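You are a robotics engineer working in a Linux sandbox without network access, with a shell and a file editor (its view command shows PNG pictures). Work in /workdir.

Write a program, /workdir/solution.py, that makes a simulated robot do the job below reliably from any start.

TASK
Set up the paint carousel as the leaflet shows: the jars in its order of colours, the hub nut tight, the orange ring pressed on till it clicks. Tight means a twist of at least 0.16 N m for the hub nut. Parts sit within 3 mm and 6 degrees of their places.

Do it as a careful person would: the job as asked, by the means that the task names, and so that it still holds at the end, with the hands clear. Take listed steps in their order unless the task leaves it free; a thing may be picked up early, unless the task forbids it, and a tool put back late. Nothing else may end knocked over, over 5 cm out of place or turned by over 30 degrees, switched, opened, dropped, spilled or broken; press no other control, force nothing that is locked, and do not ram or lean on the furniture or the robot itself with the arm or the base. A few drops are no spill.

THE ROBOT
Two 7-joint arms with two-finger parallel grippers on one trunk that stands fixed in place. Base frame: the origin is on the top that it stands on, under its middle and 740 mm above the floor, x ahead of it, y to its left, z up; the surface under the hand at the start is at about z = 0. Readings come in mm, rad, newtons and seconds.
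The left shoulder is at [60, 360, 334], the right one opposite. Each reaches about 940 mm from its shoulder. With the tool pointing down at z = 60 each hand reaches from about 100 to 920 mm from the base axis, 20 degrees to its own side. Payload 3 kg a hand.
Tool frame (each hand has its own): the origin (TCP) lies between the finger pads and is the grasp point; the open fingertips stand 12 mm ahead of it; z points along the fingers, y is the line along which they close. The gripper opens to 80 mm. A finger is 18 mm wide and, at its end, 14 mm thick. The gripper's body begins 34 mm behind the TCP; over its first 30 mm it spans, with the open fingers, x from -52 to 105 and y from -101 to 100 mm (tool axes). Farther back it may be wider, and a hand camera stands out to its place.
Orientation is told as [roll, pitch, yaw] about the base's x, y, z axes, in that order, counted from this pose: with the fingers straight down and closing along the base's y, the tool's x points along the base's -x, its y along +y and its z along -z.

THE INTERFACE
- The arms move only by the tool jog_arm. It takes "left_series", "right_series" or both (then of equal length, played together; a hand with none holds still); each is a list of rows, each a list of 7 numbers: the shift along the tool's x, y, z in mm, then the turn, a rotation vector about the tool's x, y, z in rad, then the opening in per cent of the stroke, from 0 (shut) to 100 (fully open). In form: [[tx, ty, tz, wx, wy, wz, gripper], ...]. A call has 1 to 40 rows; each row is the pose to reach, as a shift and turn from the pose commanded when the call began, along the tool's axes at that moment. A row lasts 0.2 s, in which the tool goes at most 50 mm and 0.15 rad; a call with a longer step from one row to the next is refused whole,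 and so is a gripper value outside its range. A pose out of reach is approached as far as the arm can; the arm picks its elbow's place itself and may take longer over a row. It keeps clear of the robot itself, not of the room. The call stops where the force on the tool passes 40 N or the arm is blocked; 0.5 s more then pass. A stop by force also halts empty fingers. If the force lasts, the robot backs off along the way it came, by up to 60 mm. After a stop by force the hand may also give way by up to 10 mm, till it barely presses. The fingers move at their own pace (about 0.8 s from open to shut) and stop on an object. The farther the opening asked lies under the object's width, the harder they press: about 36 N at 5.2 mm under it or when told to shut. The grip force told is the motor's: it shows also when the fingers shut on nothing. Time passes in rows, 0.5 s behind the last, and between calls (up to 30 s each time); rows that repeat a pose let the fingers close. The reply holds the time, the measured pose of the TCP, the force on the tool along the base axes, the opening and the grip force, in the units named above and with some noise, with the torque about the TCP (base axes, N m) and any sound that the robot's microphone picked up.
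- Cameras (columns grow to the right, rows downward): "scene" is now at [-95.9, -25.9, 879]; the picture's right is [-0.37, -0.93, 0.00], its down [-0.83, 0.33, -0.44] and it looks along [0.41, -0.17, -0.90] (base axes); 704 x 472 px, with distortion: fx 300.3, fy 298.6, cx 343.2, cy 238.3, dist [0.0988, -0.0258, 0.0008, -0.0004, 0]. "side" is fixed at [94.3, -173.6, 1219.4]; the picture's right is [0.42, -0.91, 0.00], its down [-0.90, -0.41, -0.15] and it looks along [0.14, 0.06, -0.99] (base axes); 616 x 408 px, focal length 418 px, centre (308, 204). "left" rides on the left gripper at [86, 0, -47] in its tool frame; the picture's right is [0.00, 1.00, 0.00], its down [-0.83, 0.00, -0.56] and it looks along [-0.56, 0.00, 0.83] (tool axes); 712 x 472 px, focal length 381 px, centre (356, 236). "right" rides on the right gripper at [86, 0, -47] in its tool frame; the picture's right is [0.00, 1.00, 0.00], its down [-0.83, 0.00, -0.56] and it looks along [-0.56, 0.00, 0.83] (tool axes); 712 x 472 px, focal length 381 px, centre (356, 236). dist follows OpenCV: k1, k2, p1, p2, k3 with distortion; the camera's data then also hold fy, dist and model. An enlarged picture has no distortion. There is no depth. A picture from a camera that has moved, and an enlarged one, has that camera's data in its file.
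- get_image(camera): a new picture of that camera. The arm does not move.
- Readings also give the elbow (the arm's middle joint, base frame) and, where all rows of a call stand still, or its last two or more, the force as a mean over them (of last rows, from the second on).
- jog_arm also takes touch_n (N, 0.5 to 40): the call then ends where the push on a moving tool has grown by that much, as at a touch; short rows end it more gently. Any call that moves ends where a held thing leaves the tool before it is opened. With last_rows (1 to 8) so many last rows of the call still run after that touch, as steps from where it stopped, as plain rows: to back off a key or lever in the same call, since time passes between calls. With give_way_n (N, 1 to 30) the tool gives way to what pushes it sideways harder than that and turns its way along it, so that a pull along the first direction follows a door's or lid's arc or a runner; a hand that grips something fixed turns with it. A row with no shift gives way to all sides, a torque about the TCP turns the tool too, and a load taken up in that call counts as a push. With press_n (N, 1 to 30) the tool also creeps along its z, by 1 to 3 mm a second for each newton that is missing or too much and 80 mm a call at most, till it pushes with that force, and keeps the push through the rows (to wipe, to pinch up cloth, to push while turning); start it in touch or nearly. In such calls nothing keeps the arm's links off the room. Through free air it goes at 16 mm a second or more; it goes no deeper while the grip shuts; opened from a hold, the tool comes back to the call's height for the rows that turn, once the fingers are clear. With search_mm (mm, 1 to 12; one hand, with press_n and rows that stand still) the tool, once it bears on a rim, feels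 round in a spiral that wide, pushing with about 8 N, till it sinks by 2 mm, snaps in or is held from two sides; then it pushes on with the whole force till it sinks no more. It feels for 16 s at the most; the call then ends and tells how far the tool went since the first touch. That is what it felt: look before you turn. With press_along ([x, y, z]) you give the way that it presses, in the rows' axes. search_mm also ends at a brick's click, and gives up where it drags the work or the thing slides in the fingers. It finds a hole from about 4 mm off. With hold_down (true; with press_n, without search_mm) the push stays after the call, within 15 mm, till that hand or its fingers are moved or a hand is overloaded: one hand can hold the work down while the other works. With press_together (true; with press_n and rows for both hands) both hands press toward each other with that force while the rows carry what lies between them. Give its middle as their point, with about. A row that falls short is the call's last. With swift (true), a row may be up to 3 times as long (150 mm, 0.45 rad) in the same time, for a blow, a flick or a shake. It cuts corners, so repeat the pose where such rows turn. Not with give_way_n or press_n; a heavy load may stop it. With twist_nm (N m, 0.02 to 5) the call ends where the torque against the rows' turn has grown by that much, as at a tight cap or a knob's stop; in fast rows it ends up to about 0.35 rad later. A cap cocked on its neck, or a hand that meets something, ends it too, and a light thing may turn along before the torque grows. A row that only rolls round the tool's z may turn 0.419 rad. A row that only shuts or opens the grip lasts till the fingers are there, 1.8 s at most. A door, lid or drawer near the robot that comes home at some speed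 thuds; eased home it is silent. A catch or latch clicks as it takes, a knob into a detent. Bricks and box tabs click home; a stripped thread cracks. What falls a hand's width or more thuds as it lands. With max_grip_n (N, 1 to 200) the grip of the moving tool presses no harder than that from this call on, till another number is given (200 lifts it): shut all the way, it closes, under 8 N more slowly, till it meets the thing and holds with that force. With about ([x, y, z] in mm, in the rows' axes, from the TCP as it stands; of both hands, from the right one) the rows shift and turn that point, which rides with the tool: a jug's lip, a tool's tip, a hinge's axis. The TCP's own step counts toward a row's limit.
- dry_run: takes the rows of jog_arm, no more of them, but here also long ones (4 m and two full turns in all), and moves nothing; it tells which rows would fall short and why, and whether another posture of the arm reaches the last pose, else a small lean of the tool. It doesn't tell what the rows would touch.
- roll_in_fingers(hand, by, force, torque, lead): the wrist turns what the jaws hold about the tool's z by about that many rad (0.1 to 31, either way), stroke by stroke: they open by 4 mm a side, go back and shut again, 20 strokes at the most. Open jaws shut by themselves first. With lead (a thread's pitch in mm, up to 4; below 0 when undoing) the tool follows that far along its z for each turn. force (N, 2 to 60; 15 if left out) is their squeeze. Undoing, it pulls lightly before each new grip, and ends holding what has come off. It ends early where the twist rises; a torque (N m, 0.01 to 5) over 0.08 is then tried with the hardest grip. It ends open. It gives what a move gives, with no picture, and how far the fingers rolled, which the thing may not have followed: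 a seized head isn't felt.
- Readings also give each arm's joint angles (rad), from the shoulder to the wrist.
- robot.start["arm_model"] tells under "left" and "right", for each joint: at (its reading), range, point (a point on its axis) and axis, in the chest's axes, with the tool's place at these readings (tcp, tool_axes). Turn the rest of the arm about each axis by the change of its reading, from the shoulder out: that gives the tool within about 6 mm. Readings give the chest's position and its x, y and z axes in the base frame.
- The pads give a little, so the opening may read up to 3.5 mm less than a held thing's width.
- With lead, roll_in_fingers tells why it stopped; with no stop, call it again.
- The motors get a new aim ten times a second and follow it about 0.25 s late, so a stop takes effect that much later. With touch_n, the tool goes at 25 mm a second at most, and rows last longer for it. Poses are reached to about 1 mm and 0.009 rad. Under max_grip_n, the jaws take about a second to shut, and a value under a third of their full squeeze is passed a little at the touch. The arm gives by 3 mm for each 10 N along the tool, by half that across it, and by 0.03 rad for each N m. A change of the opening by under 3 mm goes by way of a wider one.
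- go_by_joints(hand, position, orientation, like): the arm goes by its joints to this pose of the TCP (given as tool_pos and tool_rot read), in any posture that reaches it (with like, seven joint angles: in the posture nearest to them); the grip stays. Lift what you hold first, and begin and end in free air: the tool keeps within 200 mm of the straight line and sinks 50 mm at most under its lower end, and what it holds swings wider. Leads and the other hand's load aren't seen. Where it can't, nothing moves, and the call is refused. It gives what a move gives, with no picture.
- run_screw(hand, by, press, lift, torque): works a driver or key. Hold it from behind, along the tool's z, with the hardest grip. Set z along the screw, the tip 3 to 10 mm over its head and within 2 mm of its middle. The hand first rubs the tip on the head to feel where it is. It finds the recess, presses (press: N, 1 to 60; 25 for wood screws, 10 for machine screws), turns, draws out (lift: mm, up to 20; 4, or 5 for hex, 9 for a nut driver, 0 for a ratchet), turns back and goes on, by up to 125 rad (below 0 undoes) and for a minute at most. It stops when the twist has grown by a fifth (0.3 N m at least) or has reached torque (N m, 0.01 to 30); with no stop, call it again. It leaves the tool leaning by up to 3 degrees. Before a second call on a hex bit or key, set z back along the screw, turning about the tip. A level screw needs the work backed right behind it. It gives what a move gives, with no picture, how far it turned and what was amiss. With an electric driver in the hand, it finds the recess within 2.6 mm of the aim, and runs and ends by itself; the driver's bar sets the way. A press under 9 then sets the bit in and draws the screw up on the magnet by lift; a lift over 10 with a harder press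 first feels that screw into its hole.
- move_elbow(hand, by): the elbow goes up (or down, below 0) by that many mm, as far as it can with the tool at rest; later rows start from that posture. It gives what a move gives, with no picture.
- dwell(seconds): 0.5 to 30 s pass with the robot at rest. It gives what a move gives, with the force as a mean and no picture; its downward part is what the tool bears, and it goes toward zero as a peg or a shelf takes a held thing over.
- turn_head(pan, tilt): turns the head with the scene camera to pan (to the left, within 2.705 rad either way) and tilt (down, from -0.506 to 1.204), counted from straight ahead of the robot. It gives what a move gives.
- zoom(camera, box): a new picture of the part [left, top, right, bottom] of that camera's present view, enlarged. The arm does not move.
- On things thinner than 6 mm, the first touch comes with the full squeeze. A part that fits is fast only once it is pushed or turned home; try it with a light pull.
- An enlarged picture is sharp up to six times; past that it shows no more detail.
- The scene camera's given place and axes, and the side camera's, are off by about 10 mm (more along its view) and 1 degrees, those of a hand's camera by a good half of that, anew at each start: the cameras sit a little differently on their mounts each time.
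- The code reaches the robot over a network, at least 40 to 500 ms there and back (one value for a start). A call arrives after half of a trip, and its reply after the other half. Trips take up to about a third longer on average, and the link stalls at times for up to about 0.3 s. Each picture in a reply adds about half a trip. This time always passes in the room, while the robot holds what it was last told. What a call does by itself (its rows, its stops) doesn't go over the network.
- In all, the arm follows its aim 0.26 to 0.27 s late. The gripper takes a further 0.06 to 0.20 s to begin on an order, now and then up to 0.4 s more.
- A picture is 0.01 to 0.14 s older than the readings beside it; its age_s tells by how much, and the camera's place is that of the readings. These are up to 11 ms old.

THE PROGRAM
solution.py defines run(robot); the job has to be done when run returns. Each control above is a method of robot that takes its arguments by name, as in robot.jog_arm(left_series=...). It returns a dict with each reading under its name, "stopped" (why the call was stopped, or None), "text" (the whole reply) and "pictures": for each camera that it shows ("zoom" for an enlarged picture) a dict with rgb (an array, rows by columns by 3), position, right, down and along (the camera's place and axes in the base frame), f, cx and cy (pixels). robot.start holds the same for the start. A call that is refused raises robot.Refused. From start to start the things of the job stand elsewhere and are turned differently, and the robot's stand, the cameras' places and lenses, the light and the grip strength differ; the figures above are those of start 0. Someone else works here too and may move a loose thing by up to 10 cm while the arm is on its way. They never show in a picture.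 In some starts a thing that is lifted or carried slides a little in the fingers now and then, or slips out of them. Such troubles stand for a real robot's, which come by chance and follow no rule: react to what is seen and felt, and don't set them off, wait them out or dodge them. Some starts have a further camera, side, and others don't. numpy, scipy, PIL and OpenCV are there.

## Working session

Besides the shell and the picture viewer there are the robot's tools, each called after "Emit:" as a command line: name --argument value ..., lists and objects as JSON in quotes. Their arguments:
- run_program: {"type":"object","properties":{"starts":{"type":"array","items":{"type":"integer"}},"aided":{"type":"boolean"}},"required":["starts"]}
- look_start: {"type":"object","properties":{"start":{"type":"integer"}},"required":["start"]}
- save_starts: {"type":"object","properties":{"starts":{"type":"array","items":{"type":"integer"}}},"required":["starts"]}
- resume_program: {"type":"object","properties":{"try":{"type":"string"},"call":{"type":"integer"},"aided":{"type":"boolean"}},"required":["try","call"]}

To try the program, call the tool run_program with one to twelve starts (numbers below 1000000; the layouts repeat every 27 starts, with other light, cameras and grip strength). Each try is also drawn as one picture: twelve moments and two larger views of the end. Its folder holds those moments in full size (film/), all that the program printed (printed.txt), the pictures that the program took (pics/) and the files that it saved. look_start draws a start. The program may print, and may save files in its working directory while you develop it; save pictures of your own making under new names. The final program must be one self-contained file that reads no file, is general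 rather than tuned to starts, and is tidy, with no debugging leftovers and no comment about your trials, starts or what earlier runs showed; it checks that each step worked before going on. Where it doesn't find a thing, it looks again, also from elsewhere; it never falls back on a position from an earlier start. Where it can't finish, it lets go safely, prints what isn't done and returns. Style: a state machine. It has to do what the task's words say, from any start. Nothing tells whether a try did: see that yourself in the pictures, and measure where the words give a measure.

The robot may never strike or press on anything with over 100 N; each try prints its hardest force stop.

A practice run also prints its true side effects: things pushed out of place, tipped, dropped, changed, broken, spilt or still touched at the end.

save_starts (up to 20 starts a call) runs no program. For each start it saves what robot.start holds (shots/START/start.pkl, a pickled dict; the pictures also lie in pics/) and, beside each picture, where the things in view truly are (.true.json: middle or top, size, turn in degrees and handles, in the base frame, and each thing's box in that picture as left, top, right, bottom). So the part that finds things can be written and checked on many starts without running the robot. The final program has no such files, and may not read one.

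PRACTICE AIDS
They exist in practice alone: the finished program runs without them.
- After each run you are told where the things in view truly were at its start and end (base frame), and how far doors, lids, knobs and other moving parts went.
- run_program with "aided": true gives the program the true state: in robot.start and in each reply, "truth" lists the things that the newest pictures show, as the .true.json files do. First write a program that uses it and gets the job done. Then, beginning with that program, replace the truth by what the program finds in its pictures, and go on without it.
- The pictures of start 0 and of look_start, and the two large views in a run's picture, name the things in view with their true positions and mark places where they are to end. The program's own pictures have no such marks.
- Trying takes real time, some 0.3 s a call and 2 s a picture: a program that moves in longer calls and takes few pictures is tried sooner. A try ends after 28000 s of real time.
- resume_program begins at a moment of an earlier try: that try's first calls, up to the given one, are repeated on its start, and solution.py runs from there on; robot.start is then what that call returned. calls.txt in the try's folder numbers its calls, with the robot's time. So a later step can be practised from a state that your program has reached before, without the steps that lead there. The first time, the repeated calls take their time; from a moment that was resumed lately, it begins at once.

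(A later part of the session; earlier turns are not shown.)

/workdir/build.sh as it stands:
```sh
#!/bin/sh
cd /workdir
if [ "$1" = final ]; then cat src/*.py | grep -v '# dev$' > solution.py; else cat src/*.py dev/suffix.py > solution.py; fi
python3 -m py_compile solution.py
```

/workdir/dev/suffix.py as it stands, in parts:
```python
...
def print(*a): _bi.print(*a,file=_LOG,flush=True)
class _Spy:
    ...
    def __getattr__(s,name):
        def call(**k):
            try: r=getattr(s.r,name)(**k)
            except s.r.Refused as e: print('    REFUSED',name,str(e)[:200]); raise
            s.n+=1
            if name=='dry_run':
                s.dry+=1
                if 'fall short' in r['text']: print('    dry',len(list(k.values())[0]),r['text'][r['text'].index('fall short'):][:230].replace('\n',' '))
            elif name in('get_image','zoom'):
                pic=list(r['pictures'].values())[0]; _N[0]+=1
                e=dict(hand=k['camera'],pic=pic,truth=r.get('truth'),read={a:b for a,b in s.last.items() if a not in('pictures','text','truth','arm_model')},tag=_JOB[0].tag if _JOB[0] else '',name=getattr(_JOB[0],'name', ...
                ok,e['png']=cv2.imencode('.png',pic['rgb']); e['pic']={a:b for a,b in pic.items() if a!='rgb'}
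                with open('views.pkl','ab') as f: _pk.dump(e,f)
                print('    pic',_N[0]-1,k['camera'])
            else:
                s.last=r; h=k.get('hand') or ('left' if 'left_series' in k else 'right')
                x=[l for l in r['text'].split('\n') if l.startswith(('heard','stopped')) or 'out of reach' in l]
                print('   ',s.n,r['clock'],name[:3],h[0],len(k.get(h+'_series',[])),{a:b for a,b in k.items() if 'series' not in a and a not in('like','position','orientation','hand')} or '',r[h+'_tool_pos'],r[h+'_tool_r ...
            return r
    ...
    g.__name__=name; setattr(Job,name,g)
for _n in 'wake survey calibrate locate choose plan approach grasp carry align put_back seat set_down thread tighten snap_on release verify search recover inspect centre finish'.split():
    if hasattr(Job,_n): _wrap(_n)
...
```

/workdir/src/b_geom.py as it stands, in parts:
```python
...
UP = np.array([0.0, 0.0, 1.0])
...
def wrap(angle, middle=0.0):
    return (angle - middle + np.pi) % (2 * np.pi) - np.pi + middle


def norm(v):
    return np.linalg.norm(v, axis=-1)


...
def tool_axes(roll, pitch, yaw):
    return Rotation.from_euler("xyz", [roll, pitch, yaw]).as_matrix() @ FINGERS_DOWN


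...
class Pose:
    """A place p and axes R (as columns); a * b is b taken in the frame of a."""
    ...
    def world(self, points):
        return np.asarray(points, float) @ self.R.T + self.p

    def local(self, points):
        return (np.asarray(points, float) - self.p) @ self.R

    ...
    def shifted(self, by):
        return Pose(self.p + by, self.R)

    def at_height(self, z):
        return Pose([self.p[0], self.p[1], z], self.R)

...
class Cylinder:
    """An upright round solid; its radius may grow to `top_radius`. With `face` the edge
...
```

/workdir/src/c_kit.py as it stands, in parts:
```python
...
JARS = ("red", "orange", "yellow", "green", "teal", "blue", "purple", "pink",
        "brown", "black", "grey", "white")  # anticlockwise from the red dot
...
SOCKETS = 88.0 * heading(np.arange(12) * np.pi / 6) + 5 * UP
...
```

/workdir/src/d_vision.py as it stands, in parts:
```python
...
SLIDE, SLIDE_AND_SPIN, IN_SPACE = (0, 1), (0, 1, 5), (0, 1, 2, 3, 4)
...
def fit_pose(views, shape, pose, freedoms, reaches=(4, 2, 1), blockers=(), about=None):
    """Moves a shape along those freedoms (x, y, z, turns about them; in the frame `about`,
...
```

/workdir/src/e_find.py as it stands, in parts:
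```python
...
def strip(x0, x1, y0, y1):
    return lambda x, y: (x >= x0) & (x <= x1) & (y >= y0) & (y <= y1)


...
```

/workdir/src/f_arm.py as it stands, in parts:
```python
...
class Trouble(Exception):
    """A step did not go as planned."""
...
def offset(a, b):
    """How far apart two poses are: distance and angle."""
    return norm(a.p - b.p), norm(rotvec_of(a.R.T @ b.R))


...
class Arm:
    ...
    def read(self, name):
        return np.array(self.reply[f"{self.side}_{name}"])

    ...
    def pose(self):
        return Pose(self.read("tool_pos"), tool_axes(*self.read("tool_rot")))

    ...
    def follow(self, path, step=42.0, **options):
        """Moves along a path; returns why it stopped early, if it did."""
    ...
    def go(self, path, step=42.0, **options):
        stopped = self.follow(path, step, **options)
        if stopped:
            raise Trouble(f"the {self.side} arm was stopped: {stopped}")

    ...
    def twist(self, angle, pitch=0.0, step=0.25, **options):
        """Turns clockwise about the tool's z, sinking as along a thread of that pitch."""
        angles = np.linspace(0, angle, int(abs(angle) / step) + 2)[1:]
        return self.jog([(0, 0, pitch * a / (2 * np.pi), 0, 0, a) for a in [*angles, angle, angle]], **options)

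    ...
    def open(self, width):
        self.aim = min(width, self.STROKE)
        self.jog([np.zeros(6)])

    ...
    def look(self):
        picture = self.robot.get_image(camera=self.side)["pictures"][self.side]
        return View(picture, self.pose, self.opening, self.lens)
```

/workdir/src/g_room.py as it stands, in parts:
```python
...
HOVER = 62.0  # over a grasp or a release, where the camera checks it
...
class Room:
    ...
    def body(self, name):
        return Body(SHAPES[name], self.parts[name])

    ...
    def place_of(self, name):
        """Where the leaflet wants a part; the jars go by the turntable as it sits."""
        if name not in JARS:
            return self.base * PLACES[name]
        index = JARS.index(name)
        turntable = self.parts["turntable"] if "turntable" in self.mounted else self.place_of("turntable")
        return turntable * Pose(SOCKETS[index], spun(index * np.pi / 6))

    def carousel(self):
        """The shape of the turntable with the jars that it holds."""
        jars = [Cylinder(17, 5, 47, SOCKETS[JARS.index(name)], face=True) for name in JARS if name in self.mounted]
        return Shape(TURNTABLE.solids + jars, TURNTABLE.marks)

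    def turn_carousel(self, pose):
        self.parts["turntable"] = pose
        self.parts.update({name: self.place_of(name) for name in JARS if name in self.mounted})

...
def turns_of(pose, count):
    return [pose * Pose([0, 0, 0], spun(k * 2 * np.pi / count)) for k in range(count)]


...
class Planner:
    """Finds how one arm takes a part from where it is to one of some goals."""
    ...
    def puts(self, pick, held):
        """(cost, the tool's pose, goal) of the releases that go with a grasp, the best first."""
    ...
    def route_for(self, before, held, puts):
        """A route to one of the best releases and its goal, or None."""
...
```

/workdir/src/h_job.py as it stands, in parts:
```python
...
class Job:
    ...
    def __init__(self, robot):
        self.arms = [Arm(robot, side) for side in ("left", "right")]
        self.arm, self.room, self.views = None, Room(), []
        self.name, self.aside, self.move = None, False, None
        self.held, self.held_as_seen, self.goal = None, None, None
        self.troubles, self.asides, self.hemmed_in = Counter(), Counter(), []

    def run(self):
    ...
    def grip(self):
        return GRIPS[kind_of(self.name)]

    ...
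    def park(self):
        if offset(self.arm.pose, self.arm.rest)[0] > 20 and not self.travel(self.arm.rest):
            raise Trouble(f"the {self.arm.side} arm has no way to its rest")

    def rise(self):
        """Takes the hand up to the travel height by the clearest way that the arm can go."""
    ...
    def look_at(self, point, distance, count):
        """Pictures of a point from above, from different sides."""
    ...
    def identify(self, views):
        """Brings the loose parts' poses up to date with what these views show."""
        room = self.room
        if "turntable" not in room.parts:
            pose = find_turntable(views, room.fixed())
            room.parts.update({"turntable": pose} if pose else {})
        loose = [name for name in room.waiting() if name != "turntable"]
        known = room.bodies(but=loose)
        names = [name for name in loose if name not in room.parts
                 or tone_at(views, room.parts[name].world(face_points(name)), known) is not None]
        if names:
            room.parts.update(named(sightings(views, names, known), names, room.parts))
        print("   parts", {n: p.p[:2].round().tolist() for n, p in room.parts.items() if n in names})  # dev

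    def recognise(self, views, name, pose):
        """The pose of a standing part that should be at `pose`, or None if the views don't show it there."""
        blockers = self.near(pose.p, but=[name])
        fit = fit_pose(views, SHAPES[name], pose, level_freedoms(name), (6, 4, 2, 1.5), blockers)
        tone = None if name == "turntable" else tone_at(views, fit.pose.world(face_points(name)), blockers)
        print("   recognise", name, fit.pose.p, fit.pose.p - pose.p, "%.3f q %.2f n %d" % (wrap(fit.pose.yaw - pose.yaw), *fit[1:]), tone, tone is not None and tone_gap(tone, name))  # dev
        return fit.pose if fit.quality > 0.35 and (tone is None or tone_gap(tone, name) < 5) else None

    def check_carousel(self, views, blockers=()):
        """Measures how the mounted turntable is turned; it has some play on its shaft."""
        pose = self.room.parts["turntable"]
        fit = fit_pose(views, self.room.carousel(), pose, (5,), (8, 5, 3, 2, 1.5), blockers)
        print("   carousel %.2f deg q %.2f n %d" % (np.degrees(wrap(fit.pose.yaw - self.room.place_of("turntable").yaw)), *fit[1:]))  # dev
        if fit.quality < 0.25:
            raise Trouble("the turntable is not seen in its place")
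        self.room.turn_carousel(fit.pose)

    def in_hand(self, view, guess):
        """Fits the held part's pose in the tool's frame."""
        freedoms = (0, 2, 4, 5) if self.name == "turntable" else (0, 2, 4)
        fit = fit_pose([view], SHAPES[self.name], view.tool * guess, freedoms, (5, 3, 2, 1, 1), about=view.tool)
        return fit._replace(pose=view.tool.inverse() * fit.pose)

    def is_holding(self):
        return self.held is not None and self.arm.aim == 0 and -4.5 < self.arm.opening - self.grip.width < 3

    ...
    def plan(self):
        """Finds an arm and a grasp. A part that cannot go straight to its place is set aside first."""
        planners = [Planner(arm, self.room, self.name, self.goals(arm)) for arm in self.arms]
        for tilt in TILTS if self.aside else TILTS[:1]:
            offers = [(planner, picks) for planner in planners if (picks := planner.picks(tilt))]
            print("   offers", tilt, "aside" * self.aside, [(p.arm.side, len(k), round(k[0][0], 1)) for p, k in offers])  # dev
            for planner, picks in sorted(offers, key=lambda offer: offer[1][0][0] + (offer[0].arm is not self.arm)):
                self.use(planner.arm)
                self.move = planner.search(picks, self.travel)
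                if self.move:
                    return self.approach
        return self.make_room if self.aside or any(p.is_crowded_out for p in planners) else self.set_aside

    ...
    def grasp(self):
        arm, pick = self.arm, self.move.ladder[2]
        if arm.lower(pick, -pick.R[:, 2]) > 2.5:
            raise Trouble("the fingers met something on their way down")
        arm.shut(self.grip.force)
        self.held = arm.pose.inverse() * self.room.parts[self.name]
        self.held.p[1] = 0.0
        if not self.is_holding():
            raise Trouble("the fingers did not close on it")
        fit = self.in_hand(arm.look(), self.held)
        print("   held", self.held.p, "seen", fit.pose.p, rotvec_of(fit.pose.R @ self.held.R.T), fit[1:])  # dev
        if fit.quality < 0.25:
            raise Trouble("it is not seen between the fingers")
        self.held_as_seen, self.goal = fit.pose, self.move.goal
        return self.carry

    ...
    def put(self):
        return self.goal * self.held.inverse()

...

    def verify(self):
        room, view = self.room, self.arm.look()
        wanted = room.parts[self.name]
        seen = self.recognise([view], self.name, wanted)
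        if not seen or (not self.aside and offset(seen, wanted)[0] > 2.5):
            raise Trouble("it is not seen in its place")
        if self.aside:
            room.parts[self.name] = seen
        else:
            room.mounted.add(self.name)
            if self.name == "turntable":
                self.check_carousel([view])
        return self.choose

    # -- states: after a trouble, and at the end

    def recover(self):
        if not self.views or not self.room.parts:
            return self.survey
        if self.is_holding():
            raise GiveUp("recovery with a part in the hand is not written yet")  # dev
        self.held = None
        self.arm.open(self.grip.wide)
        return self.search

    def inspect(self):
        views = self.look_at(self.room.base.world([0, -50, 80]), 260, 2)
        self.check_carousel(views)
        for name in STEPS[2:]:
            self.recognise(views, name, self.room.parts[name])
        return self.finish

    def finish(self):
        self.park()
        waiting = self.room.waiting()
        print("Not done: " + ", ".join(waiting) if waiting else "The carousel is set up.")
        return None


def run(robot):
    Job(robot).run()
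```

View /workdir/v/a.png

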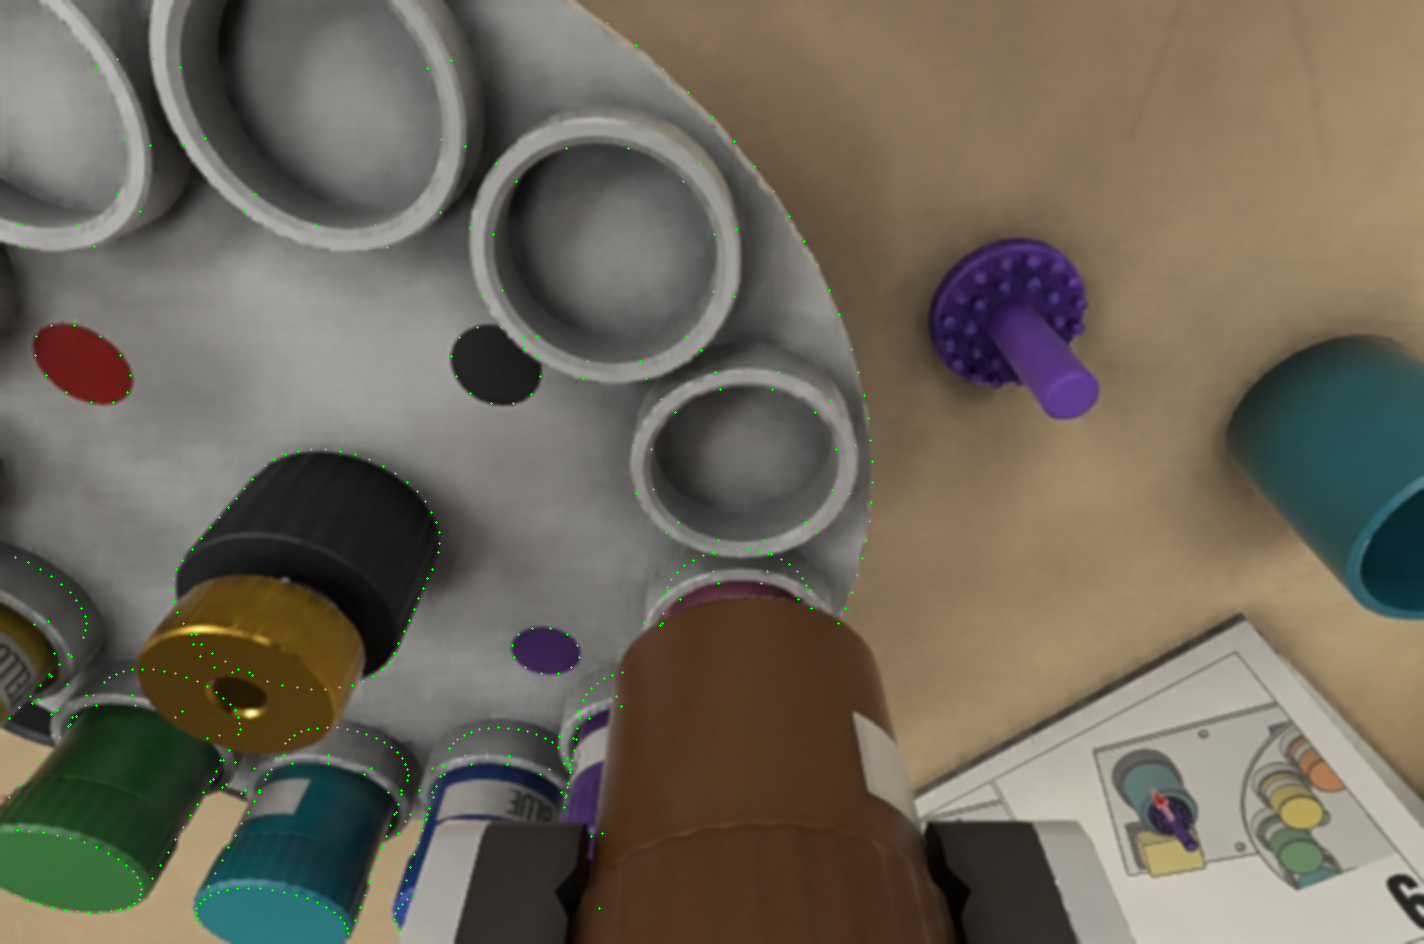

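```bash
cd /workdir; python3 - <<'E'
p='src/g_room.py'; s=open(p).read()
s=s.replace("Cylinder(17, 5, 47, SOCKETS","Cylinder(17.4, 16, 46.5, SOCKETS")
open(p,'w').write(s)
p='src/h_job.py'; s=open(p).read()
s=s.replace('''        freedoms = (0, 2, 4, 5) if self.name == "turntable" else (0, 2, 4)
''','''        freedoms = (0, 2, 4, 5) if self.name == "turntable" else (2,)
''')
s=s.replace('''        pose = self.room.parts["turntable"]
        fit = fit_pose(views, self.room.carousel(), pose, (5,), (8, 5, 3, 2, 1.5), blockers)
''','''        room = self.room
        blockers = [*blockers, *(room.body(name) for name in room.mounted & {"nut"})]
        fit = fit_pose(views, room.carousel(), room.parts["turntable"], SLIDE_AND_SPIN, (8, 5, 3, 2, 1.5), blockers)
''')
s=s.replace('''        if fit.quality < 0.25:
            raise Trouble("the turntable is not seen in its place")
        self.room.turn_carousel(fit.pose)''','''        place = room.place_of("turntable")
        if fit.quality < 0.25 or offset(fit.pose, place)[0] > 3:
            raise Trouble("the turntable is not seen in its place")
        room.turn_carousel(Pose((fit.pose.p + place.p) / 2, fit.pose.R))''')
old=s[s.index("    def verify(self):"):s.index("def run(robot)")]
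new='''    def verify(self):
        room, name, views = self.room, self.name, [self.arm.look()]
        if self.aside:
            seen = self.recognise(views, name, room.parts[name])
            if not seen:
                raise Trouble("it is not seen where it was set down")
            room.parts[name] = seen
            return self.choose
        if name in (*JARS, "turntable"):
            self.check_carousel(views, [room.body(name)] if name in JARS else [])
        if name != "turntable":
            room.parts[name] = room.place_of(name)
            if not self.is_in_place(views, name):
                raise Trouble("it is not seen in its place")
        room.mounted.add(name)
        return self.choose

    # -- states: after a trouble, and at the end

    def recover(self):
        arm = self.arm
        if not self.room.parts:
            return self.survey
        if self.is_holding():
            over_goal = self.goal and norm((arm.pose.p - self.put().p)[:2]) < 20
            if over_goal and arm.follow([self.put().shifted(HOVER * UP)], touch_n=12):
                return self.release
            return self.align if over_goal and self.troubles[self.name] % 2 else self.put_back
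        if self.held:
            self.room.parts[self.name], self.held = (arm.pose * self.held).at_height(0), None
        arm.open(self.grip.wide)
        return self.search

    def put_back(self):
        """Takes the part in the hand to a free spot, to be picked up anew."""
        self.rise()
        self.aside = True
        goals = self.goals(self.arm) + turns_of(self.room.parts[self.name], 12)
        planner = Planner(self.arm, self.room, self.name, goals)
        found = planner.route_for([], self.held, planner.puts(self.arm.pose, self.held))
        if not found:
            raise Trouble("there is no way to set it down")
        route, self.goal = found
        self.arm.go(route, step=30.0)
        return self.align

    def inspect(self):
        """Looks over the finished carousel."""
        room = self.room
        views = self.look_at(room.base.world([0, -60, 80]), 270, 2)
        self.check_carousel(views)
        for name in ("nut", *JARS, "sponge", "ring"):
            if not self.is_in_place(views, name):
                self.name = name
                room.mounted.discard(name)
                raise Trouble("it is no longer seen in its place")
        if offset(room.parts["turntable"], room.place_of("turntable"))[1] > 0.02 and self.centrings < 4:
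            self.name, self.aside = "turntable", False
            self.centrings += 1
            return self.plan
        return self.finish

    def centre(self):
        """Turns the mounted turntable to the middle of its play."""
        self.goal = self.room.place_of("turntable")
        self.arm.twist(wrap(self.room.parts["turntable"].yaw - self.goal.yaw), step=0.03)
        return self.release

    def finish(self):
        self.park()
        waiting = self.room.waiting()
        print("Not done: " + ", ".join(waiting) if waiting else "The carousel is set up.")
        return None


'''
s=s.replace(old,new)
s=s.replace('''    def check_carousel(self''','''    def is_in_place(self, views, name):
        place = self.room.place_of(name)
        seen = self.recognise(views, name, place)
        return bool(seen) and offset(seen, place)[0] < (2.5 if name == "bearing" else 3.5)

    def check_carousel(self''')
s=s.replace('''        fit = self.in_hand(arm.look(), self.held)
''','''        if self.name in self.room.mounted:
            return self.centre
        fit = self.in_hand(arm.look(), self.held)
''')
s=s.replace('''        return self.make_room if self.aside or''','''        if self.name in self.room.mounted:
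            return self.finish
        return self.make_room if self.aside or''')
s=s.replace("self.troubles, self.asides, self.hemmed_in = Counter(), Counter(), []","self.troubles, self.asides, self.hemmed_in, self.centrings = Counter(), Counter(), [], 0")
s=s.replace('''        arm, pick = self.arm, self.move.ladder[2]
''','''        arm, pick, self.goal = self.arm, self.move.ladder[2], None
''')
open(p,'w').write(s)
p='dev/suffix.py'; s=open(p).read()
s=s.replace("""                print('    pic',_N[0]-1,k['camera'])""","""                n=e['name']; TN={'thrust bearing':'bearing','rinse cup':'cup','brush scrubber':'scrubber','hub nut':'nut','blotting block':'sponge','splash ring':'ring'}
                t=[t for t in e['truth'] or [] if TN.get(t['name'],t['name'].split()[0])==n]; h=k['camera']
                print('    pic',_N[0]-1,h,*[('TRUE',x['centre'],x['yaw'],x['tilt'],'in tool',Pose(s.last[h+'_tool_pos'],tool_axes(*s.last[h+'_tool_rot'])).local(x['centre']).round(1).tolist()) for x in t])""")
s=s.replace("'locate choose","'locate choose").replace("choose plan","choose plan make_room")
open(p,'w').write(s)
E
./build.sh
```

```text
(no output)
```

Emit:
run_program --starts '[1,2,3,5,6,7,8,9]' --aided true

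```text
start 1: the program ran to its end; ended at 1231 s after 775 calls; force stops 0; side effects: carousel cup is still touched; picture: runs/028_start1/film.png
truly, at the start (base frame, mm): thrust bearing middle [430.0, 76.0, 6.0], turned -38.0 degrees; turntable middle [286.0, -558.0, 16.0], turned 167.0 degrees; red paint jar middle [334.0, 183.0, 21.0], turned -21.0 degrees; orange paint jar middle [357.0, 92.0, 21.0], turned -25.0 degrees; yellow paint jar middle [550.0, -75.0, 21.0], turned 179.0 degrees; green paint jar middle [442.0, 153.0, 21.0], turned 31.0 degrees; teal paint jar middle [250.0, 119.0, 21.0], turned -156.0 degrees; blue paint jar middle [391.0, 5.0, 21.0], turned 88.0 degrees; purple paint jar middle [449.0, 253.0, 21.0], turned 166.0 degrees; pink paint jar middle [162.0, 85.0, 21.0], turned 121.0 degrees; brown paint jar middle [512.0, 248.0, 21.0], turned 15.0 degrees; black paint jar middle [252.0, -47.0, 21.0], turned -14.0 degrees; grey paint jar middle [100.0, 183.0, 21.0], turned -79.0 degrees; white paint jar middle [264.0, 20.0, 21.0], turned -155.0 degrees; rinse cup middle [149.0, 261.0, 28.0], turned -122.0 degrees; brush scrubber middle [273.0, 272.0, 24.0], turned 107.0 degrees
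truly, at the end (base frame, mm): thrust bearing middle [370.0, -110.0, 51.0], turned -53.0 degrees; turntable middle [370.0, -110.0, 73.0], turned -93.0 degrees; red paint jar middle [282.0, -105.0, 83.0], turned -54.0 degrees; orange paint jar middle [292.0, -150.0, 83.0], turned -28.0 degrees; yellow paint jar middle [322.0, -184.0, 83.0], turned -95.0 degrees; green paint jar middle [366.0, -197.0, 83.0], turned -46.0 degrees; teal paint jar middle [410.0, -187.0, 83.0], turned 142.0 degrees; blue paint jar middle [444.0, -158.0, 83.0], turned -65.0 degrees; purple paint jar middle [458.0, -114.0, 83.0], turned 87.0 degrees; pink paint jar middle [448.0, -69.0, 83.0], turned 58.0 degrees; brown paint jar middle [417.0, -36.0, 83.0], turned 27.0 degrees; black paint jar middle [374.0, -22.0, 83.0], turned 28.0 degrees; grey paint jar middle [330.0, -31.0, 83.0], turned -157.0 degrees; white paint jar middle [296.0, -62.0, 83.0], turned -67.0 degrees; rinse cup middle [301.0, -781.0, 392.0], turned -107.0 degrees; brush scrubber middle [273.0, 272.0, 24.0], turned 107.0 degrees
left: ['cup', 'scrubber', 'ring'] {'cup': 9}

start 2: the program ran to its end; ended at 1065 s after 768 calls; force stops 0; side effects: none; picture: runs/028_start2/film.png
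truly, at the start (base frame, mm): thrust bearing middle [146.0, -18.0, 6.0], turned 55.0 degrees; turntable middle [325.0, -458.0, 16.0], turned -61.0 degrees; red paint jar middle [333.0, 315.0, 21.0], turned -146.0 degrees; orange paint jar middle [511.0, -171.0, 21.0], turned -133.0 degrees; yellow paint jar middle [195.0, -120.0, 21.0], turned -91.0 degrees; green paint jar middle [79.0, 97.0, 21.0], turned -69.0 degrees; teal paint jar middle [361.0, 393.0, 21.0], turned -74.0 degrees; blue paint jar middle [324.0, 165.0, 21.0], turned -126.0 degrees; purple paint jar middle [533.0, 433.0, 21.0], turned -165.0 degrees; pink paint jar middle [142.0, 266.0, 21.0], turned 104.0 degrees; brown paint jar middle [536.0, 165.0, 21.0], turned 162.0 degrees; black paint jar middle [444.0, 331.0, 21.0], turned 99.0 degrees; grey paint jar middle [148.0, 62.0, 21.0], turned -75.0 degrees; white paint jar middle [228.0, 242.0, 21.0], turned 25.0 degrees; rinse cup middle [542.0, 64.0, 28.0], turned 104.0 degrees; brush scrubber middle [393.0, 143.0, 24.0], turned 174.0 degrees
truly, at the end (base frame, mm): thrust bearing middle [370.0, -10.0, 51.0], turned 84.0 degrees; turntable middle [369.0, -10.0, 73.0], turned -98.0 degrees; red paint jar middle [283.0, 3.0, 83.0], turned -153.0 degrees; orange paint jar middle [287.0, -43.0, 83.0], turned -126.0 degrees; yellow paint jar middle [315.0, -80.0, 83.0], turned -144.0 degrees; green paint jar middle [356.0, -98.0, 83.0], turned -115.0 degrees; teal paint jar middle [402.0, -91.0, 83.0], turned 158.0 degrees; blue paint jar middle [438.0, -64.0, 83.0], turned 168.0 degrees; purple paint jar middle [457.0, -23.0, 83.0], turned 128.0 degrees; pink paint jar middle [452.0, 22.0, 83.0], turned -144.0 degrees; brown paint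 jar middle [424.0, 60.0, 83.0], turned -175.0 degrees; black paint jar middle [382.0, 76.0, 83.0], turned 122.0 degrees; grey paint jar middle [337.0, 72.0, 83.0], turned -83.0 degrees; white paint jar middle [301.0, 44.0, 83.0], turned -28.0 degrees; rinse cup middle [335.0, -185.0, 33.0], turned -77.0 degrees; brush scrubber middle [335.0, -184.0, 33.0], turned 144.0 degrees
left: ['scrubber', 'ring'] {'nut': 1, 'scrubber': 1}

start 3: the program ran to its end; ended at 613 s after 448 calls; force stops 0; side effects: none; picture: runs/028_start3/film.png
truly, at the start (base frame, mm): thrust bearing middle [145.0, -183.0, 6.0], turned -176.0 degrees; turntable middle [298.0, -465.0, 16.0], turned 29.0 degrees; red paint jar middle [180.0, 31.0, 21.0], turned -65.0 degrees; orange paint jar middle [563.0, 131.0, 21.0], turned 83.0 degrees; yellow paint jar middle [218.0, -234.0, 21.0], turned -95.0 degrees; green paint jar middle [425.0, 182.0, 21.0], turned -97.0 degrees; teal paint jar middle [273.0, 232.0, 21.0], turned -9.0 degrees; blue paint jar middle [491.0, -202.0, 21.0], turned 178.0 degrees; purple paint jar middle [487.0, 179.0, 21.0], turned -141.0 degrees; pink paint jar middle [110.0, 1.0, 21.0], turned -174.0 degrees; brown paint jar middle [374.0, 15.0, 21.0], turned -95.0 degrees; black paint jar middle [326.0, 170.0, 21.0], turned 58.0 degrees; grey paint jar middle [140.0, -63.0, 21.0], turned -146.0 degrees; white paint jar middle [340.0, 282.0, 21.0], turned -172.0 degrees; rinse cup middle [444.0, 95.0, 28.0], turned -104.0 degrees; brush scrubber middle [532.0, -62.0, 24.0], turned -159.0 degrees
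truly, at the end (base frame, mm): thrust bearing middle [370.0, -110.0, 51.0], turned -144.0 degrees; turntable middle [370.0, -110.0, 73.0], turned -90.0 degrees; red paint jar middle [180.0, 31.0, 21.0], turned -65.0 degrees; orange paint jar middle [563.0, 131.0, 21.0], turned 83.0 degrees; yellow paint jar middle [218.0, -234.0, 21.0], turned -95.0 degrees; green paint jar middle [425.0, 182.0, 21.0], turned -97.0 degrees; teal paint jar middle [273.0, 232.0, 21.0], turned -9.0 degrees; blue paint jar middle [491.0, -202.0, 21.0], turned 178.0 degrees; purple paint jar middle [487.0, 179.0, 21.0], turned -141.0 degrees; pink paint jar middle [110.0, 1.0, 21.0], turned -174.0 degrees; brown paint jar middle [440.0, 279.0, 21.0], turned -65.0 degrees; black paint jar middle [326.0, 170.0, 21.0], turned 58.0 degrees; grey paint jar middle [140.0, -63.0, 21.0], turned -146.0 degrees; white paint jar middle [340.0, 282.0, 21.0], turned -172.0 degrees; rinse cup middle [444.0, 95.0, 28.0], turned -104.0 degrees; brush scrubber middle [532.0, -62.0, 24.0], turned -159.0 degrees
left: ['nut', 'red', 'orange', 'yellow', 'green', 'teal', 'blue', 'purple', 'pink', 'brown', 'black', 'grey', 'white', 'sponge', 'cup', 'scrubber', 'ring'] {'turntable': 1, 'nut': 9}

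start 5: the program ran to its end; ended at 649 s after 391 calls; force stops 0; side effects: none; picture: runs/028_start5/film.png
truly, at the start (base frame, mm): thrust bearing middle [497.0, -296.0, 6.0], turned 179.0 degrees; turntable middle [314.0, -517.0, 16.0], turned 103.0 degrees; red paint jar middle [100.0, 102.0, 21.0], turned 144.0 degrees; orange paint jar middle [393.0, 132.0, 21.0], turned -151.0 degrees; yellow paint jar middle [247.0, -72.0, 21.0], turned -100.0 degrees; green paint jar middle [524.0, -26.0, 21.0], turned 169.0 degrees; teal paint jar middle [256.0, 98.0, 21.0], turned 34.0 degrees; blue paint jar middle [587.0, 181.0, 21.0], turned 36.0 degrees; purple paint jar middle [344.0, 234.0, 21.0], turned 14.0 degrees; pink paint jar middle [270.0, 335.0, 21.0], turned -162.0 degrees; brown paint jar middle [485.0, 244.0, 21.0], turned -111.0 degrees; black paint jar middle [516.0, 178.0, 21.0], turned 109.0 degrees; grey paint jar middle [496.0, -118.0, 21.0], turned 57.0 degrees; white paint jar middle [175.0, 1.0, 21.0], turned 47.0 degrees; rinse cup middle [397.0, 19.0, 28.0], turned -22.0 degrees; brush scrubber middle [200.0, 174.0, 24.0], turned -22.0 degrees
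truly, at the end (base frame, mm): thrust bearing middle [370.0, -110.0, 51.0], turned -122.0 degrees; turntable middle [370.0, -110.0, 73.0], turned -94.0 degrees; red paint jar middle [100.0, 102.0, 21.0], turned 144.0 degrees; orange paint jar middle [393.0, 132.0, 21.0], turned -151.0 degrees; yellow paint jar middle [579.0, 402.0, 21.0], turned 19.0 degrees; green paint jar middle [524.0, -26.0, 21.0], turned 169.0 degrees; teal paint jar middle [256.0, 98.0, 21.0], turned 34.0 degrees; blue paint jar middle [587.0, 181.0, 21.0], turned 36.0 degrees; purple paint jar middle [344.0, 234.0, 21.0], turned 14.0 degrees; pink paint jar middle [270.0, 335.0, 21.0], turned -162.0 degrees; brown paint jar middle [485.0, 244.0, 21.0], turned -111.0 degrees; black paint jar middle [516.0, 178.0, 21.0], turned 109.0 degrees; grey paint jar middle [480.0, 59.0, 21.0], turned 87.0 degrees; white paint jar middle [175.0, 1.0, 21.0], turned 47.0 degrees; rinse cup middle [502.0, 339.0, 28.0], turned 38.0 degrees; brush scrubber middle [200.0, 174.0, 24.0], turned -22.0 degrees
left: ['nut', 'red', 'orange', 'yellow', 'green', 'teal', 'blue', 'purple', 'pink', 'brown', 'black', 'grey', 'white', 'sponge', 'cup', 'scrubber', 'ring'] {'nut': 8}

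start 6: the program ran to its end; ended at 1521 s after 906 calls; force stops 0; side effects: none; picture: runs/028_start6/film.png
truly, at the start (base frame, mm): thrust bearing middle [270.0, -246.0, 6.0], turned 52.0 degrees; turntable middle [317.0, -495.0, 16.0], turned -25.0 degrees; red paint jar middle [407.0, 303.0, 21.0], turned 59.0 degrees; orange paint jar middle [255.0, -96.0, 21.0], turned -11.0 degrees; yellow paint jar middle [244.0, 290.0, 21.0], turned -171.0 degrees; green paint jar middle [287.0, 187.0, 21.0], turned 154.0 degrees; teal paint jar middle [172.0, 225.0, 21.0], turned -63.0 degrees; blue paint jar middle [232.0, 45.0, 21.0], turned 20.0 degrees; purple paint jar middle [304.0, 112.0, 21.0], turned 68.0 degrees; pink paint jar middle [497.0, -216.0, 21.0], turned -121.0 degrees; brown paint jar middle [572.0, 115.0, 21.0], turned -124.0 degrees; black paint jar middle [455.0, 129.0, 21.0], turned 102.0 degrees; grey paint jar middle [527.0, 313.0, 21.0], turned 68.0 degrees; white paint jar middle [117.0, 110.0, 21.0], turned 87.0 degrees; rinse cup middle [334.0, 21.0, 28.0], turned 91.0 degrees; brush scrubber middle [336.0, 368.0, 24.0], turned 57.0 degrees
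truly, at the end (base frame, mm): thrust bearing middle [369.0, -110.0, 51.0], turned 90.0 degrees; turntable middle [370.0, -111.0, 73.0], turned -87.0 degrees; red paint jar middle [282.0, -115.0, 83.0], turned 2.0 degrees; orange paint jar middle [296.0, -159.0, 83.0], turned -90.0 degrees; yellow paint jar middle [330.0, -189.0, 83.0], turned 162.0 degrees; green paint jar middle [375.0, -198.0, 83.0], turned 171.0 degrees; teal paint jar middle [418.0, -185.0, 83.0], turned -75.0 degrees; blue paint jar middle [449.0, -151.0, 83.0], turned 83.0 degrees; purple paint jar middle [457.0, -106.0, 83.0], turned 71.0 degrees; pink paint jar middle [443.0, -63.0, 83.0], turned -150.0 degrees; brown paint jar middle [410.0, -31.0, 83.0], turned -132.0 degrees; black paint jar middle [366.0, -22.0, 83.0], turned 164.0 degrees; grey paint jar middle [322.0, -37.0, 83.0], turned -34.0 degrees; white paint jar middle [292.0, -71.0, 83.0], turned 45.0 degrees; rinse cup middle [448.0, 150.0, 26.0], turned 111.0 degrees; brush scrubber middle [336.0, 368.0, 24.0], turned 57.0 degrees
left: ['cup', 'scrubber', 'ring'] {'orange': 1, 'teal': 1, 'purple': 1, 'brown': 2, 'cup': 1}

start 7: the program ran to its end; ended at 1331 s after 790 calls; force stops 0; side effects: none; picture: runs/028_start7/film.png
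truly, at the start (base frame, mm): thrust bearing middle [512.0, -139.0, 6.0], turned 138.0 degrees; turntable middle [297.0, -441.0, 16.0], turned -157.0 degrees; red paint jar middle [551.0, 371.0, 21.0], turned 1.0 degrees; orange paint jar middle [408.0, 16.0, 21.0], turned -98.0 degrees; yellow paint jar middle [118.0, 221.0, 21.0], turned -95.0 degrees; green paint jar middle [529.0, 27.0, 21.0], turned 24.0 degrees; teal paint jar middle [244.0, 333.0, 21.0], turned 111.0 degrees; blue paint jar middle [194.0, 120.0, 21.0], turned 9.0 degrees; purple paint jar middle [109.0, -140.0, 21.0], turned 13.0 degrees; pink paint jar middle [407.0, 210.0, 21.0], turned 33.0 degrees; brown paint jar middle [589.0, 79.0, 21.0], turned 10.0 degrees; black paint jar middle [518.0, 255.0, 21.0], turned 169.0 degrees; grey paint jar middle [334.0, 140.0, 21.0], turned 69.0 degrees; white paint jar middle [509.0, -317.0, 21.0], turned -16.0 degrees; rinse cup middle [478.0, 101.0, 28.0], turned 11.0 degrees; brush scrubber middle [576.0, 205.0, 24.0], turned 0.0 degrees
truly, at the end (base frame, mm): thrust bearing middle [370.0, -110.0, 51.0], turned 122.0 degrees; turntable middle [370.0, -110.0, 73.0], turned -92.0 degrees; red paint jar middle [281.0, -106.0, 83.0], turned -77.0 degrees; orange paint jar middle [292.0, -151.0, 83.0], turned -100.0 degrees; yellow paint jar middle [322.0, -184.0, 83.0], turned -96.0 degrees; green paint jar middle [367.0, -198.0, 83.0], turned 7.0 degrees; teal paint jar middle [410.0, -188.0, 83.0], turned 94.0 degrees; blue paint jar middle [444.0, -157.0, 83.0], turned -54.0 degrees; purple paint jar middle [459.0, -114.0, 83.0], turned 40.0 degrees; pink paint jar middle [449.0, -70.0, 83.0], turned 16.0 degrees; brown paint jar middle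 [417.0, -37.0, 83.0], turned -22.0 degrees; black paint jar middle [374.0, -23.0, 83.0], turned 167.0 degrees; grey paint jar middle [329.0, -32.0, 83.0], turned 36.0 degrees; white paint jar middle [296.0, -62.0, 83.0], turned -4.0 degrees; rinse cup middle [335.0, -285.0, 33.0], turned -138.0 degrees; brush scrubber middle [335.0, -284.0, 33.0], turned -73.0 degrees
left: ['scrubber', 'ring'] {'scrubber': 1}

start 8: the simulator could not run this start; take another

start 9: the program ran to its end; ended at 973 s after 659 calls; force stops 0; side effects: none; picture: runs/028_start9/film.png
truly, at the start (base frame, mm): thrust bearing middle [496.0, -192.0, 6.0], turned -23.0 degrees; turntable middle [368.0, -505.0, 16.0], turned -159.0 degrees; red paint jar middle [84.0, 208.0, 21.0], turned 163.0 degrees; orange paint jar middle [285.0, 154.0, 21.0], turned 133.0 degrees; yellow paint jar middle [289.0, 74.0, 21.0], turned 111.0 degrees; green paint jar middle [252.0, 302.0, 21.0], turned 21.0 degrees; teal paint jar middle [355.0, 216.0, 21.0], turned -161.0 degrees; blue paint jar middle [363.0, 60.0, 21.0], turned -51.0 degrees; purple paint jar middle [181.0, 81.0, 21.0], turned -64.0 degrees; pink paint jar middle [543.0, 244.0, 21.0], turned 41.0 degrees; brown paint jar middle [357.0, 294.0, 21.0], turned 113.0 degrees; black paint jar middle [476.0, 306.0, 21.0], turned -91.0 degrees; grey paint jar middle [448.0, 52.0, 21.0], turned 151.0 degrees; white paint jar middle [568.0, 72.0, 21.0], turned 101.0 degrees; rinse cup middle [534.0, 372.0, 28.0], turned -9.0 degrees; brush scrubber middle [182.0, 167.0, 24.0], turned 16.0 degrees
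truly, at the end (base frame, mm): thrust bearing middle [370.0, -60.0, 51.0], turned -99.0 degrees; turntable middle [370.0, -60.0, 73.0], turned -90.0 degrees; red paint jar middle [282.0, -60.0, 83.0], turned 149.0 degrees; orange paint jar middle [294.0, -104.0, 83.0], turned 178.0 degrees; yellow paint jar middle [326.0, -136.0, 83.0], turned 141.0 degrees; green paint jar middle [371.0, -148.0, 83.0], turned 21.0 degrees; teal paint jar middle [415.0, -136.0, 83.0], turned 110.0 degrees; blue paint jar middle [446.0, -103.0, 83.0], turned -110.0 degrees; purple paint jar middle [458.0, -60.0, 83.0], turned -79.0 degrees; pink paint jar middle [446.0, -15.0, 83.0], turned 11.0 degrees; brown paint jar middle [414.0, 16.0, 83.0], turned 98.0 degrees; black paint jar middle [370.0, 28.0, 83.0], turned -121.0 degrees; grey paint jar middle [325.0, 16.0, 83.0], turned 136.0 degrees; white paint jar middle [294.0, -17.0, 83.0], turned 86.0 degrees; rinse cup middle [335.0, -235.0, 33.0], turned -174.0 degrees; brush scrubber middle [335.0, -236.0, 33.0], turned -29.0 degrees
left: ['scrubber', 'ring'] {'scrubber': 1}
```

```bash
cd /workdir; free -m | head -2; cat > dev/tr.py <<'E'
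import sys,re,glob
# usage: tr.py run [before] [after] [max]
run=sys.argv[1]; b,a,m=[int(x) for x in (sys.argv[2:]+['2','0','3'][len(sys.argv)-2:])]
for f in sorted(glob.glob(f'/workdir/runs/{run}*/log.txt')):
    L=open(f).read().split('\n'); k=0; print('==',f.split('/')[-2],L[-2][:80])
    for i,l in enumerate(L):
        if 'TROUBLE' in l or 'Traceback' in l:
            k+=1
            if k>m: continue
            for x in L[i-b:i+a+1]: print('  ',i,re.sub(r'np.float64\(([\d.]{4})\d*\)',r'\1',x.strip())[:230])
E
python3 dev/tr.py 028 3 0 2; ls runs/028_start8; tail -3 runs/028_start8/log.txt
```

```text
               total        used        free      shared  buff/cache   available
Mem:            3987         316        3663          13         234        3670
== 028_start1 END calls 775 dry 194 real 1208
   838 617 994.9 jog r 5 {'touch_n': 4} [336.4, -283.6, 81.2] [-0.002, -0.002, 0.784] F [0.0, -0.3, -0.3] Mz 0.02 o 52.2 q3 -1.276
   838 618 996.2 jog r 5 {'touch_n': 4} [335.3, -284.7, 72.6] [0.002, 0.0, 0.784] F [-0.2, -0.3, -0.7] Mz -0.02 o 52.2 q3 -1.393 right hand out of reach, approached as far as the arm can: row 3 (row 3: the arm would meet the robot's body
   838 619 997.3 jog r 12 {'touch_n': 4} [335.5, -284.7, 72.7] [0.002, 0.0, 0.784] F [-0.8, 1.3, -0.2] Mz 0.0 o 52.2 q3 -1.393 right hand out of reach, approached as far as the arm can: row 2 (row 2: the arm would meet the robot's body; 
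   838 TROUBLE the right arm fell short of its aim
   849 622 1002.4 jog r 5 {'touch_n': 4} [336.2, -284.6, 81.5] [0.003, -0.007, 0.785] F [0.2, -0.9, -0.9] Mz -0.01 o 52.2 q3 -1.321
   849 623 1003.7 jog r 5 {'touch_n': 4} [335.7, -284.9, 73.8] [0.002, 0.002, 0.784] F [0.3, -0.3, -0.6] Mz -0.01 o 52.2 q3 -1.419 right hand out of reach, approached as far as the arm can: row 3 (row 3: the arm would meet the robot's bo
   849 624 1004.8 jog r 13 {'touch_n': 4} [335.8, -285.0, 73.8] [0.004, 0.002, 0.784] F [-0.4, -0.9, -0.3] Mz 0.02 o 52.2 q3 -1.421 right hand out of reach, approached as far as the arm can: row 2 (row 2: the arm would meet the robot's b
   849 TROUBLE the right arm fell short of its aim
== 028_start2 END calls 765 dry 240 real 1132
   219 178 247.3 jog r 4 {'touch_n': 4} [370.7, -9.5, 139.2] [-0.005, -0.004, -2.615] F [0.3, 0.7, -0.9] Mz 0.0 o 31.5 q3 0.04
   219 179 248.8 jog r 5 {'touch_n': 4} [369.2, -10.3, 122.9] [-0.005, -0.004, -2.615] F [-0.2, -0.7, -1.9] Mz 0.0 o 31.5 q3 0.044
   219 180 250.4 jog r 8 {'touch_n': 4} [368.4, -9.5, 117.4] [-0.012, 0.004, -2.614] F [1.2, -0.1, -1.1] Mz -0.02 o 31.5 q3 0.049 stopped in row 5 (right hand): the force on the tool changed by as much as was asked; the commanded pose no
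   219 TROUBLE it does not meet the stud as it should
   984 VERIFY scrubber real 1088
   984 pic 98 left ('TRUE', [335.0, -184.0, 33.0], 144.0, 0, 'in tool', [-2.8, 0.9, 102.7])
   984 recognise scrubber [ 335.28 -184.56    9.  ] [0. 0. 0.] 0.000 q 0.00 n 0 None False
   984 TROUBLE it is not seen in its place
== 028_start3 END calls 448 dry 167 real 747
   211 CARRY turntable real 387
   211 176 251.1 jog r 5  [297.1, -466.8, 83.6] [0.0, -0.002, -1.594] F [0.2, 0.7, -3.4] Mz -0.02 o 39.7 q3 1.723
   211 177 253.1 jog r 39  [326.3, -449.8, 192.7] [-0.005, 0.0, -1.527] F [-0.8, 0.9, 0.4] Mz 0.0 o 0.0 q3 1.269 stopped in row 7 (right hand): the held thing left the tool; the commanded pose is now the measured one
   211 TROUBLE the right arm was stopped: stopped in row 7 (right hand): the held thing left the tool; the commanded pose is now the measured one
   300 held [-0.21  0.   17.6 ] seen [-0.21  0.   17.55] [-0. -0. -0.] (0.73, 88)
   300 CARRY nut real 479
   300 250 332.2 jog l 5  [521.1, 321.1, 79.8] [0.002, -0.002, -0.257] F [-0.1, -0.1, -0.1] Mz 0.02 o 0.0 q3 0.154 stopped in row 5 (left hand): the held thing left the tool; the commanded pose is now the measured one
   300 TROUBLE the left arm was stopped: stopped in row 5 (left hand): the held thing left the tool; the commanded pose is now the measured one
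== 028_start5 END calls 391 dry 91 real 767
   86 CARRY nut real 250
   86 75 137.2 jog l 5  [278.7, -166.7, 79.5] [0.0, -0.002, 0.002] F [-0.4, 0.1, -0.8] Mz 0.02 o 31.0 q3 0.04
   86 76 144.6 jog l 32  [480.4, 380.9, 81.5] [0.003, -0.002, 1.047] F [0.2, 1.0, -0.5] Mz -0.02 o 0.3 q3 -0.466 heard: thud stopped in row 32 (left hand): the held thing left the tool; the commanded pose is now the measured one
   86 TROUBLE the left arm was stopped: stopped in row 32 (left hand): the held thing left the tool; the commanded pose is now the measured one
   255 202 337.2 jog l 4 {'touch_n': 4} [370.5, -109.2, 141.9] [0.005, -0.005, 0.258] F [-0.3, -0.8, -0.8] Mz -0.02 o 31.6 q3 0.469
   255 203 338.7 jog l 5 {'touch_n': 4} [372.4, -110.4, 123.2] [0.01, 0.003, 0.26] F [0.5, 0.2, 0.0] Mz -0.01 o 31.6 q3 0.45
   255 204 340.4 jog l 8 {'touch_n': 4} [372.5, -110.7, 118.7] [0.01, 0.003, 0.26] F [-0.2, -0.3, 0.0] Mz -0.02 o 31.6 q3 0.445 stopped in row 5 (left hand): the force on the tool changed by as much as was asked; the commanded pose now l
   255 TROUBLE it does not meet the stud as it should
== 028_start6 END calls 905 dry 299 real 1395
   394 CARRY orange real 715
   394 323 606.0 jog l 5  [520.2, 18.8, 94.8] [-0.002, 0.0, -1.828] F [-0.4, 0.1, -0.2] Mz 0.04 o 34.8 q3 0.056
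   394 324 608.8 jog l 16  [438.2, -63.0, 187.1] [0.004, 0.001, -1.619] F [-0.3, 0.2, -0.4] Mz 0.01 o 4.2 q3 0.133 heard: thud stopped in row 10 (left hand): the held thing left the tool; the commanded pose is now the measured one
   394 TROUBLE the left arm was stopped: stopped in row 10 (left hand): the held thing left the tool; the commanded pose is now the measured one
   561 held [-9.01  0.   33.96] seen [-9.01 -0.   32.28] [-0.  0.  0.] (0.66, 59)
   561 CARRY teal real 856
   561 465 809.2 jog r 5  [188.1, 224.0, 91.5] [0.002, 0.306, -0.007] F [0.7, 0.8, -0.5] Mz -0.01 o 4.4 q3 0.173 stopped in row 5 (right hand): the held thing left the tool; the commanded pose is now the measured one
   561 TROUBLE the right arm was stopped: stopped in row 5 (right hand): the held thing left the tool; the commanded pose is now the measured one
== 028_start7 END calls 780 dry 245 real 1209
   963 VERIFY scrubber real 1150
   963 pic 101 left ('TRUE', [335.0, -284.0, 33.0], -73.0, 0, 'in tool', [0.8, 1.1, 103.8])
   963 recognise scrubber [ 335.11 -284.77    9.  ] [0. 0. 0.] 0.000 q 0.00 n 0 None False
   963 TROUBLE it is not seen in its place
== 028_start8 FINISH purple real 28007
   750 610 812.5 jog r 6  [24.4, 176.5, 186.0] [0.0, 0.002, -1.309] F [-0.5, 0.0, -0.1] Mz -0.02 o 47.9 q3 0.789
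   750 dry 1 fall short: row 1 (row 1: joint 7 at its end (1 is at the shoulder); short by 350.0 mm and 1.955 rad; another posture of the arm reaches the last pose)
   750 dry 1 fall short: row 1 (row 1: joint 2, 7 at its end (1 is at the shoulder); short by 323.0 mm and 1.466 rad; another posture of the arm reaches the last pose)
   750 TROUBLE the right arm has no way to its rest
   795 653 859.5 jog r 6  [27.7, 178.2, 184.4] [0.002, -0.002, -1.304] F [-0.8, -0.3, -1.2] Mz -0.01 o 80.2 q3 0.665
   795 dry 1 fall short: row 1 (row 1: joint 7 at its end (1 is at the shoulder); short by 349.0 mm and 1.955 rad; another posture of the arm reaches the last pose)
   795 dry 1 fall short: row 1 (row 1: joint 2, 7 at its end (1 is at the shoulder); short by 322.0 mm and 1.466 rad; another posture of the arm reaches the last pose)
   795 TROUBLE the right arm has no way to its rest
== 028_start9 END calls 658 dry 168 real 1036
   846 VERIFY scrubber real 981
   846 pic 93 right ('TRUE', [335.0, -236.0, 33.0], -29.0, 0, 'in tool', [1.7, -1.4, 103.8])
   846 recognise scrubber [ 335.29 -235.18    9.  ] [0. 0. 0.] 0.000 q 0.00 n 0 None False
   846 TROUBLE it is not seen in its place
log.txt
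pics
printed.txt
solution.py
views.pkl
  TROUBLE the right arm has no way to its rest
purple: the right arm has no way to its rest
FINISH purple real 28007
```

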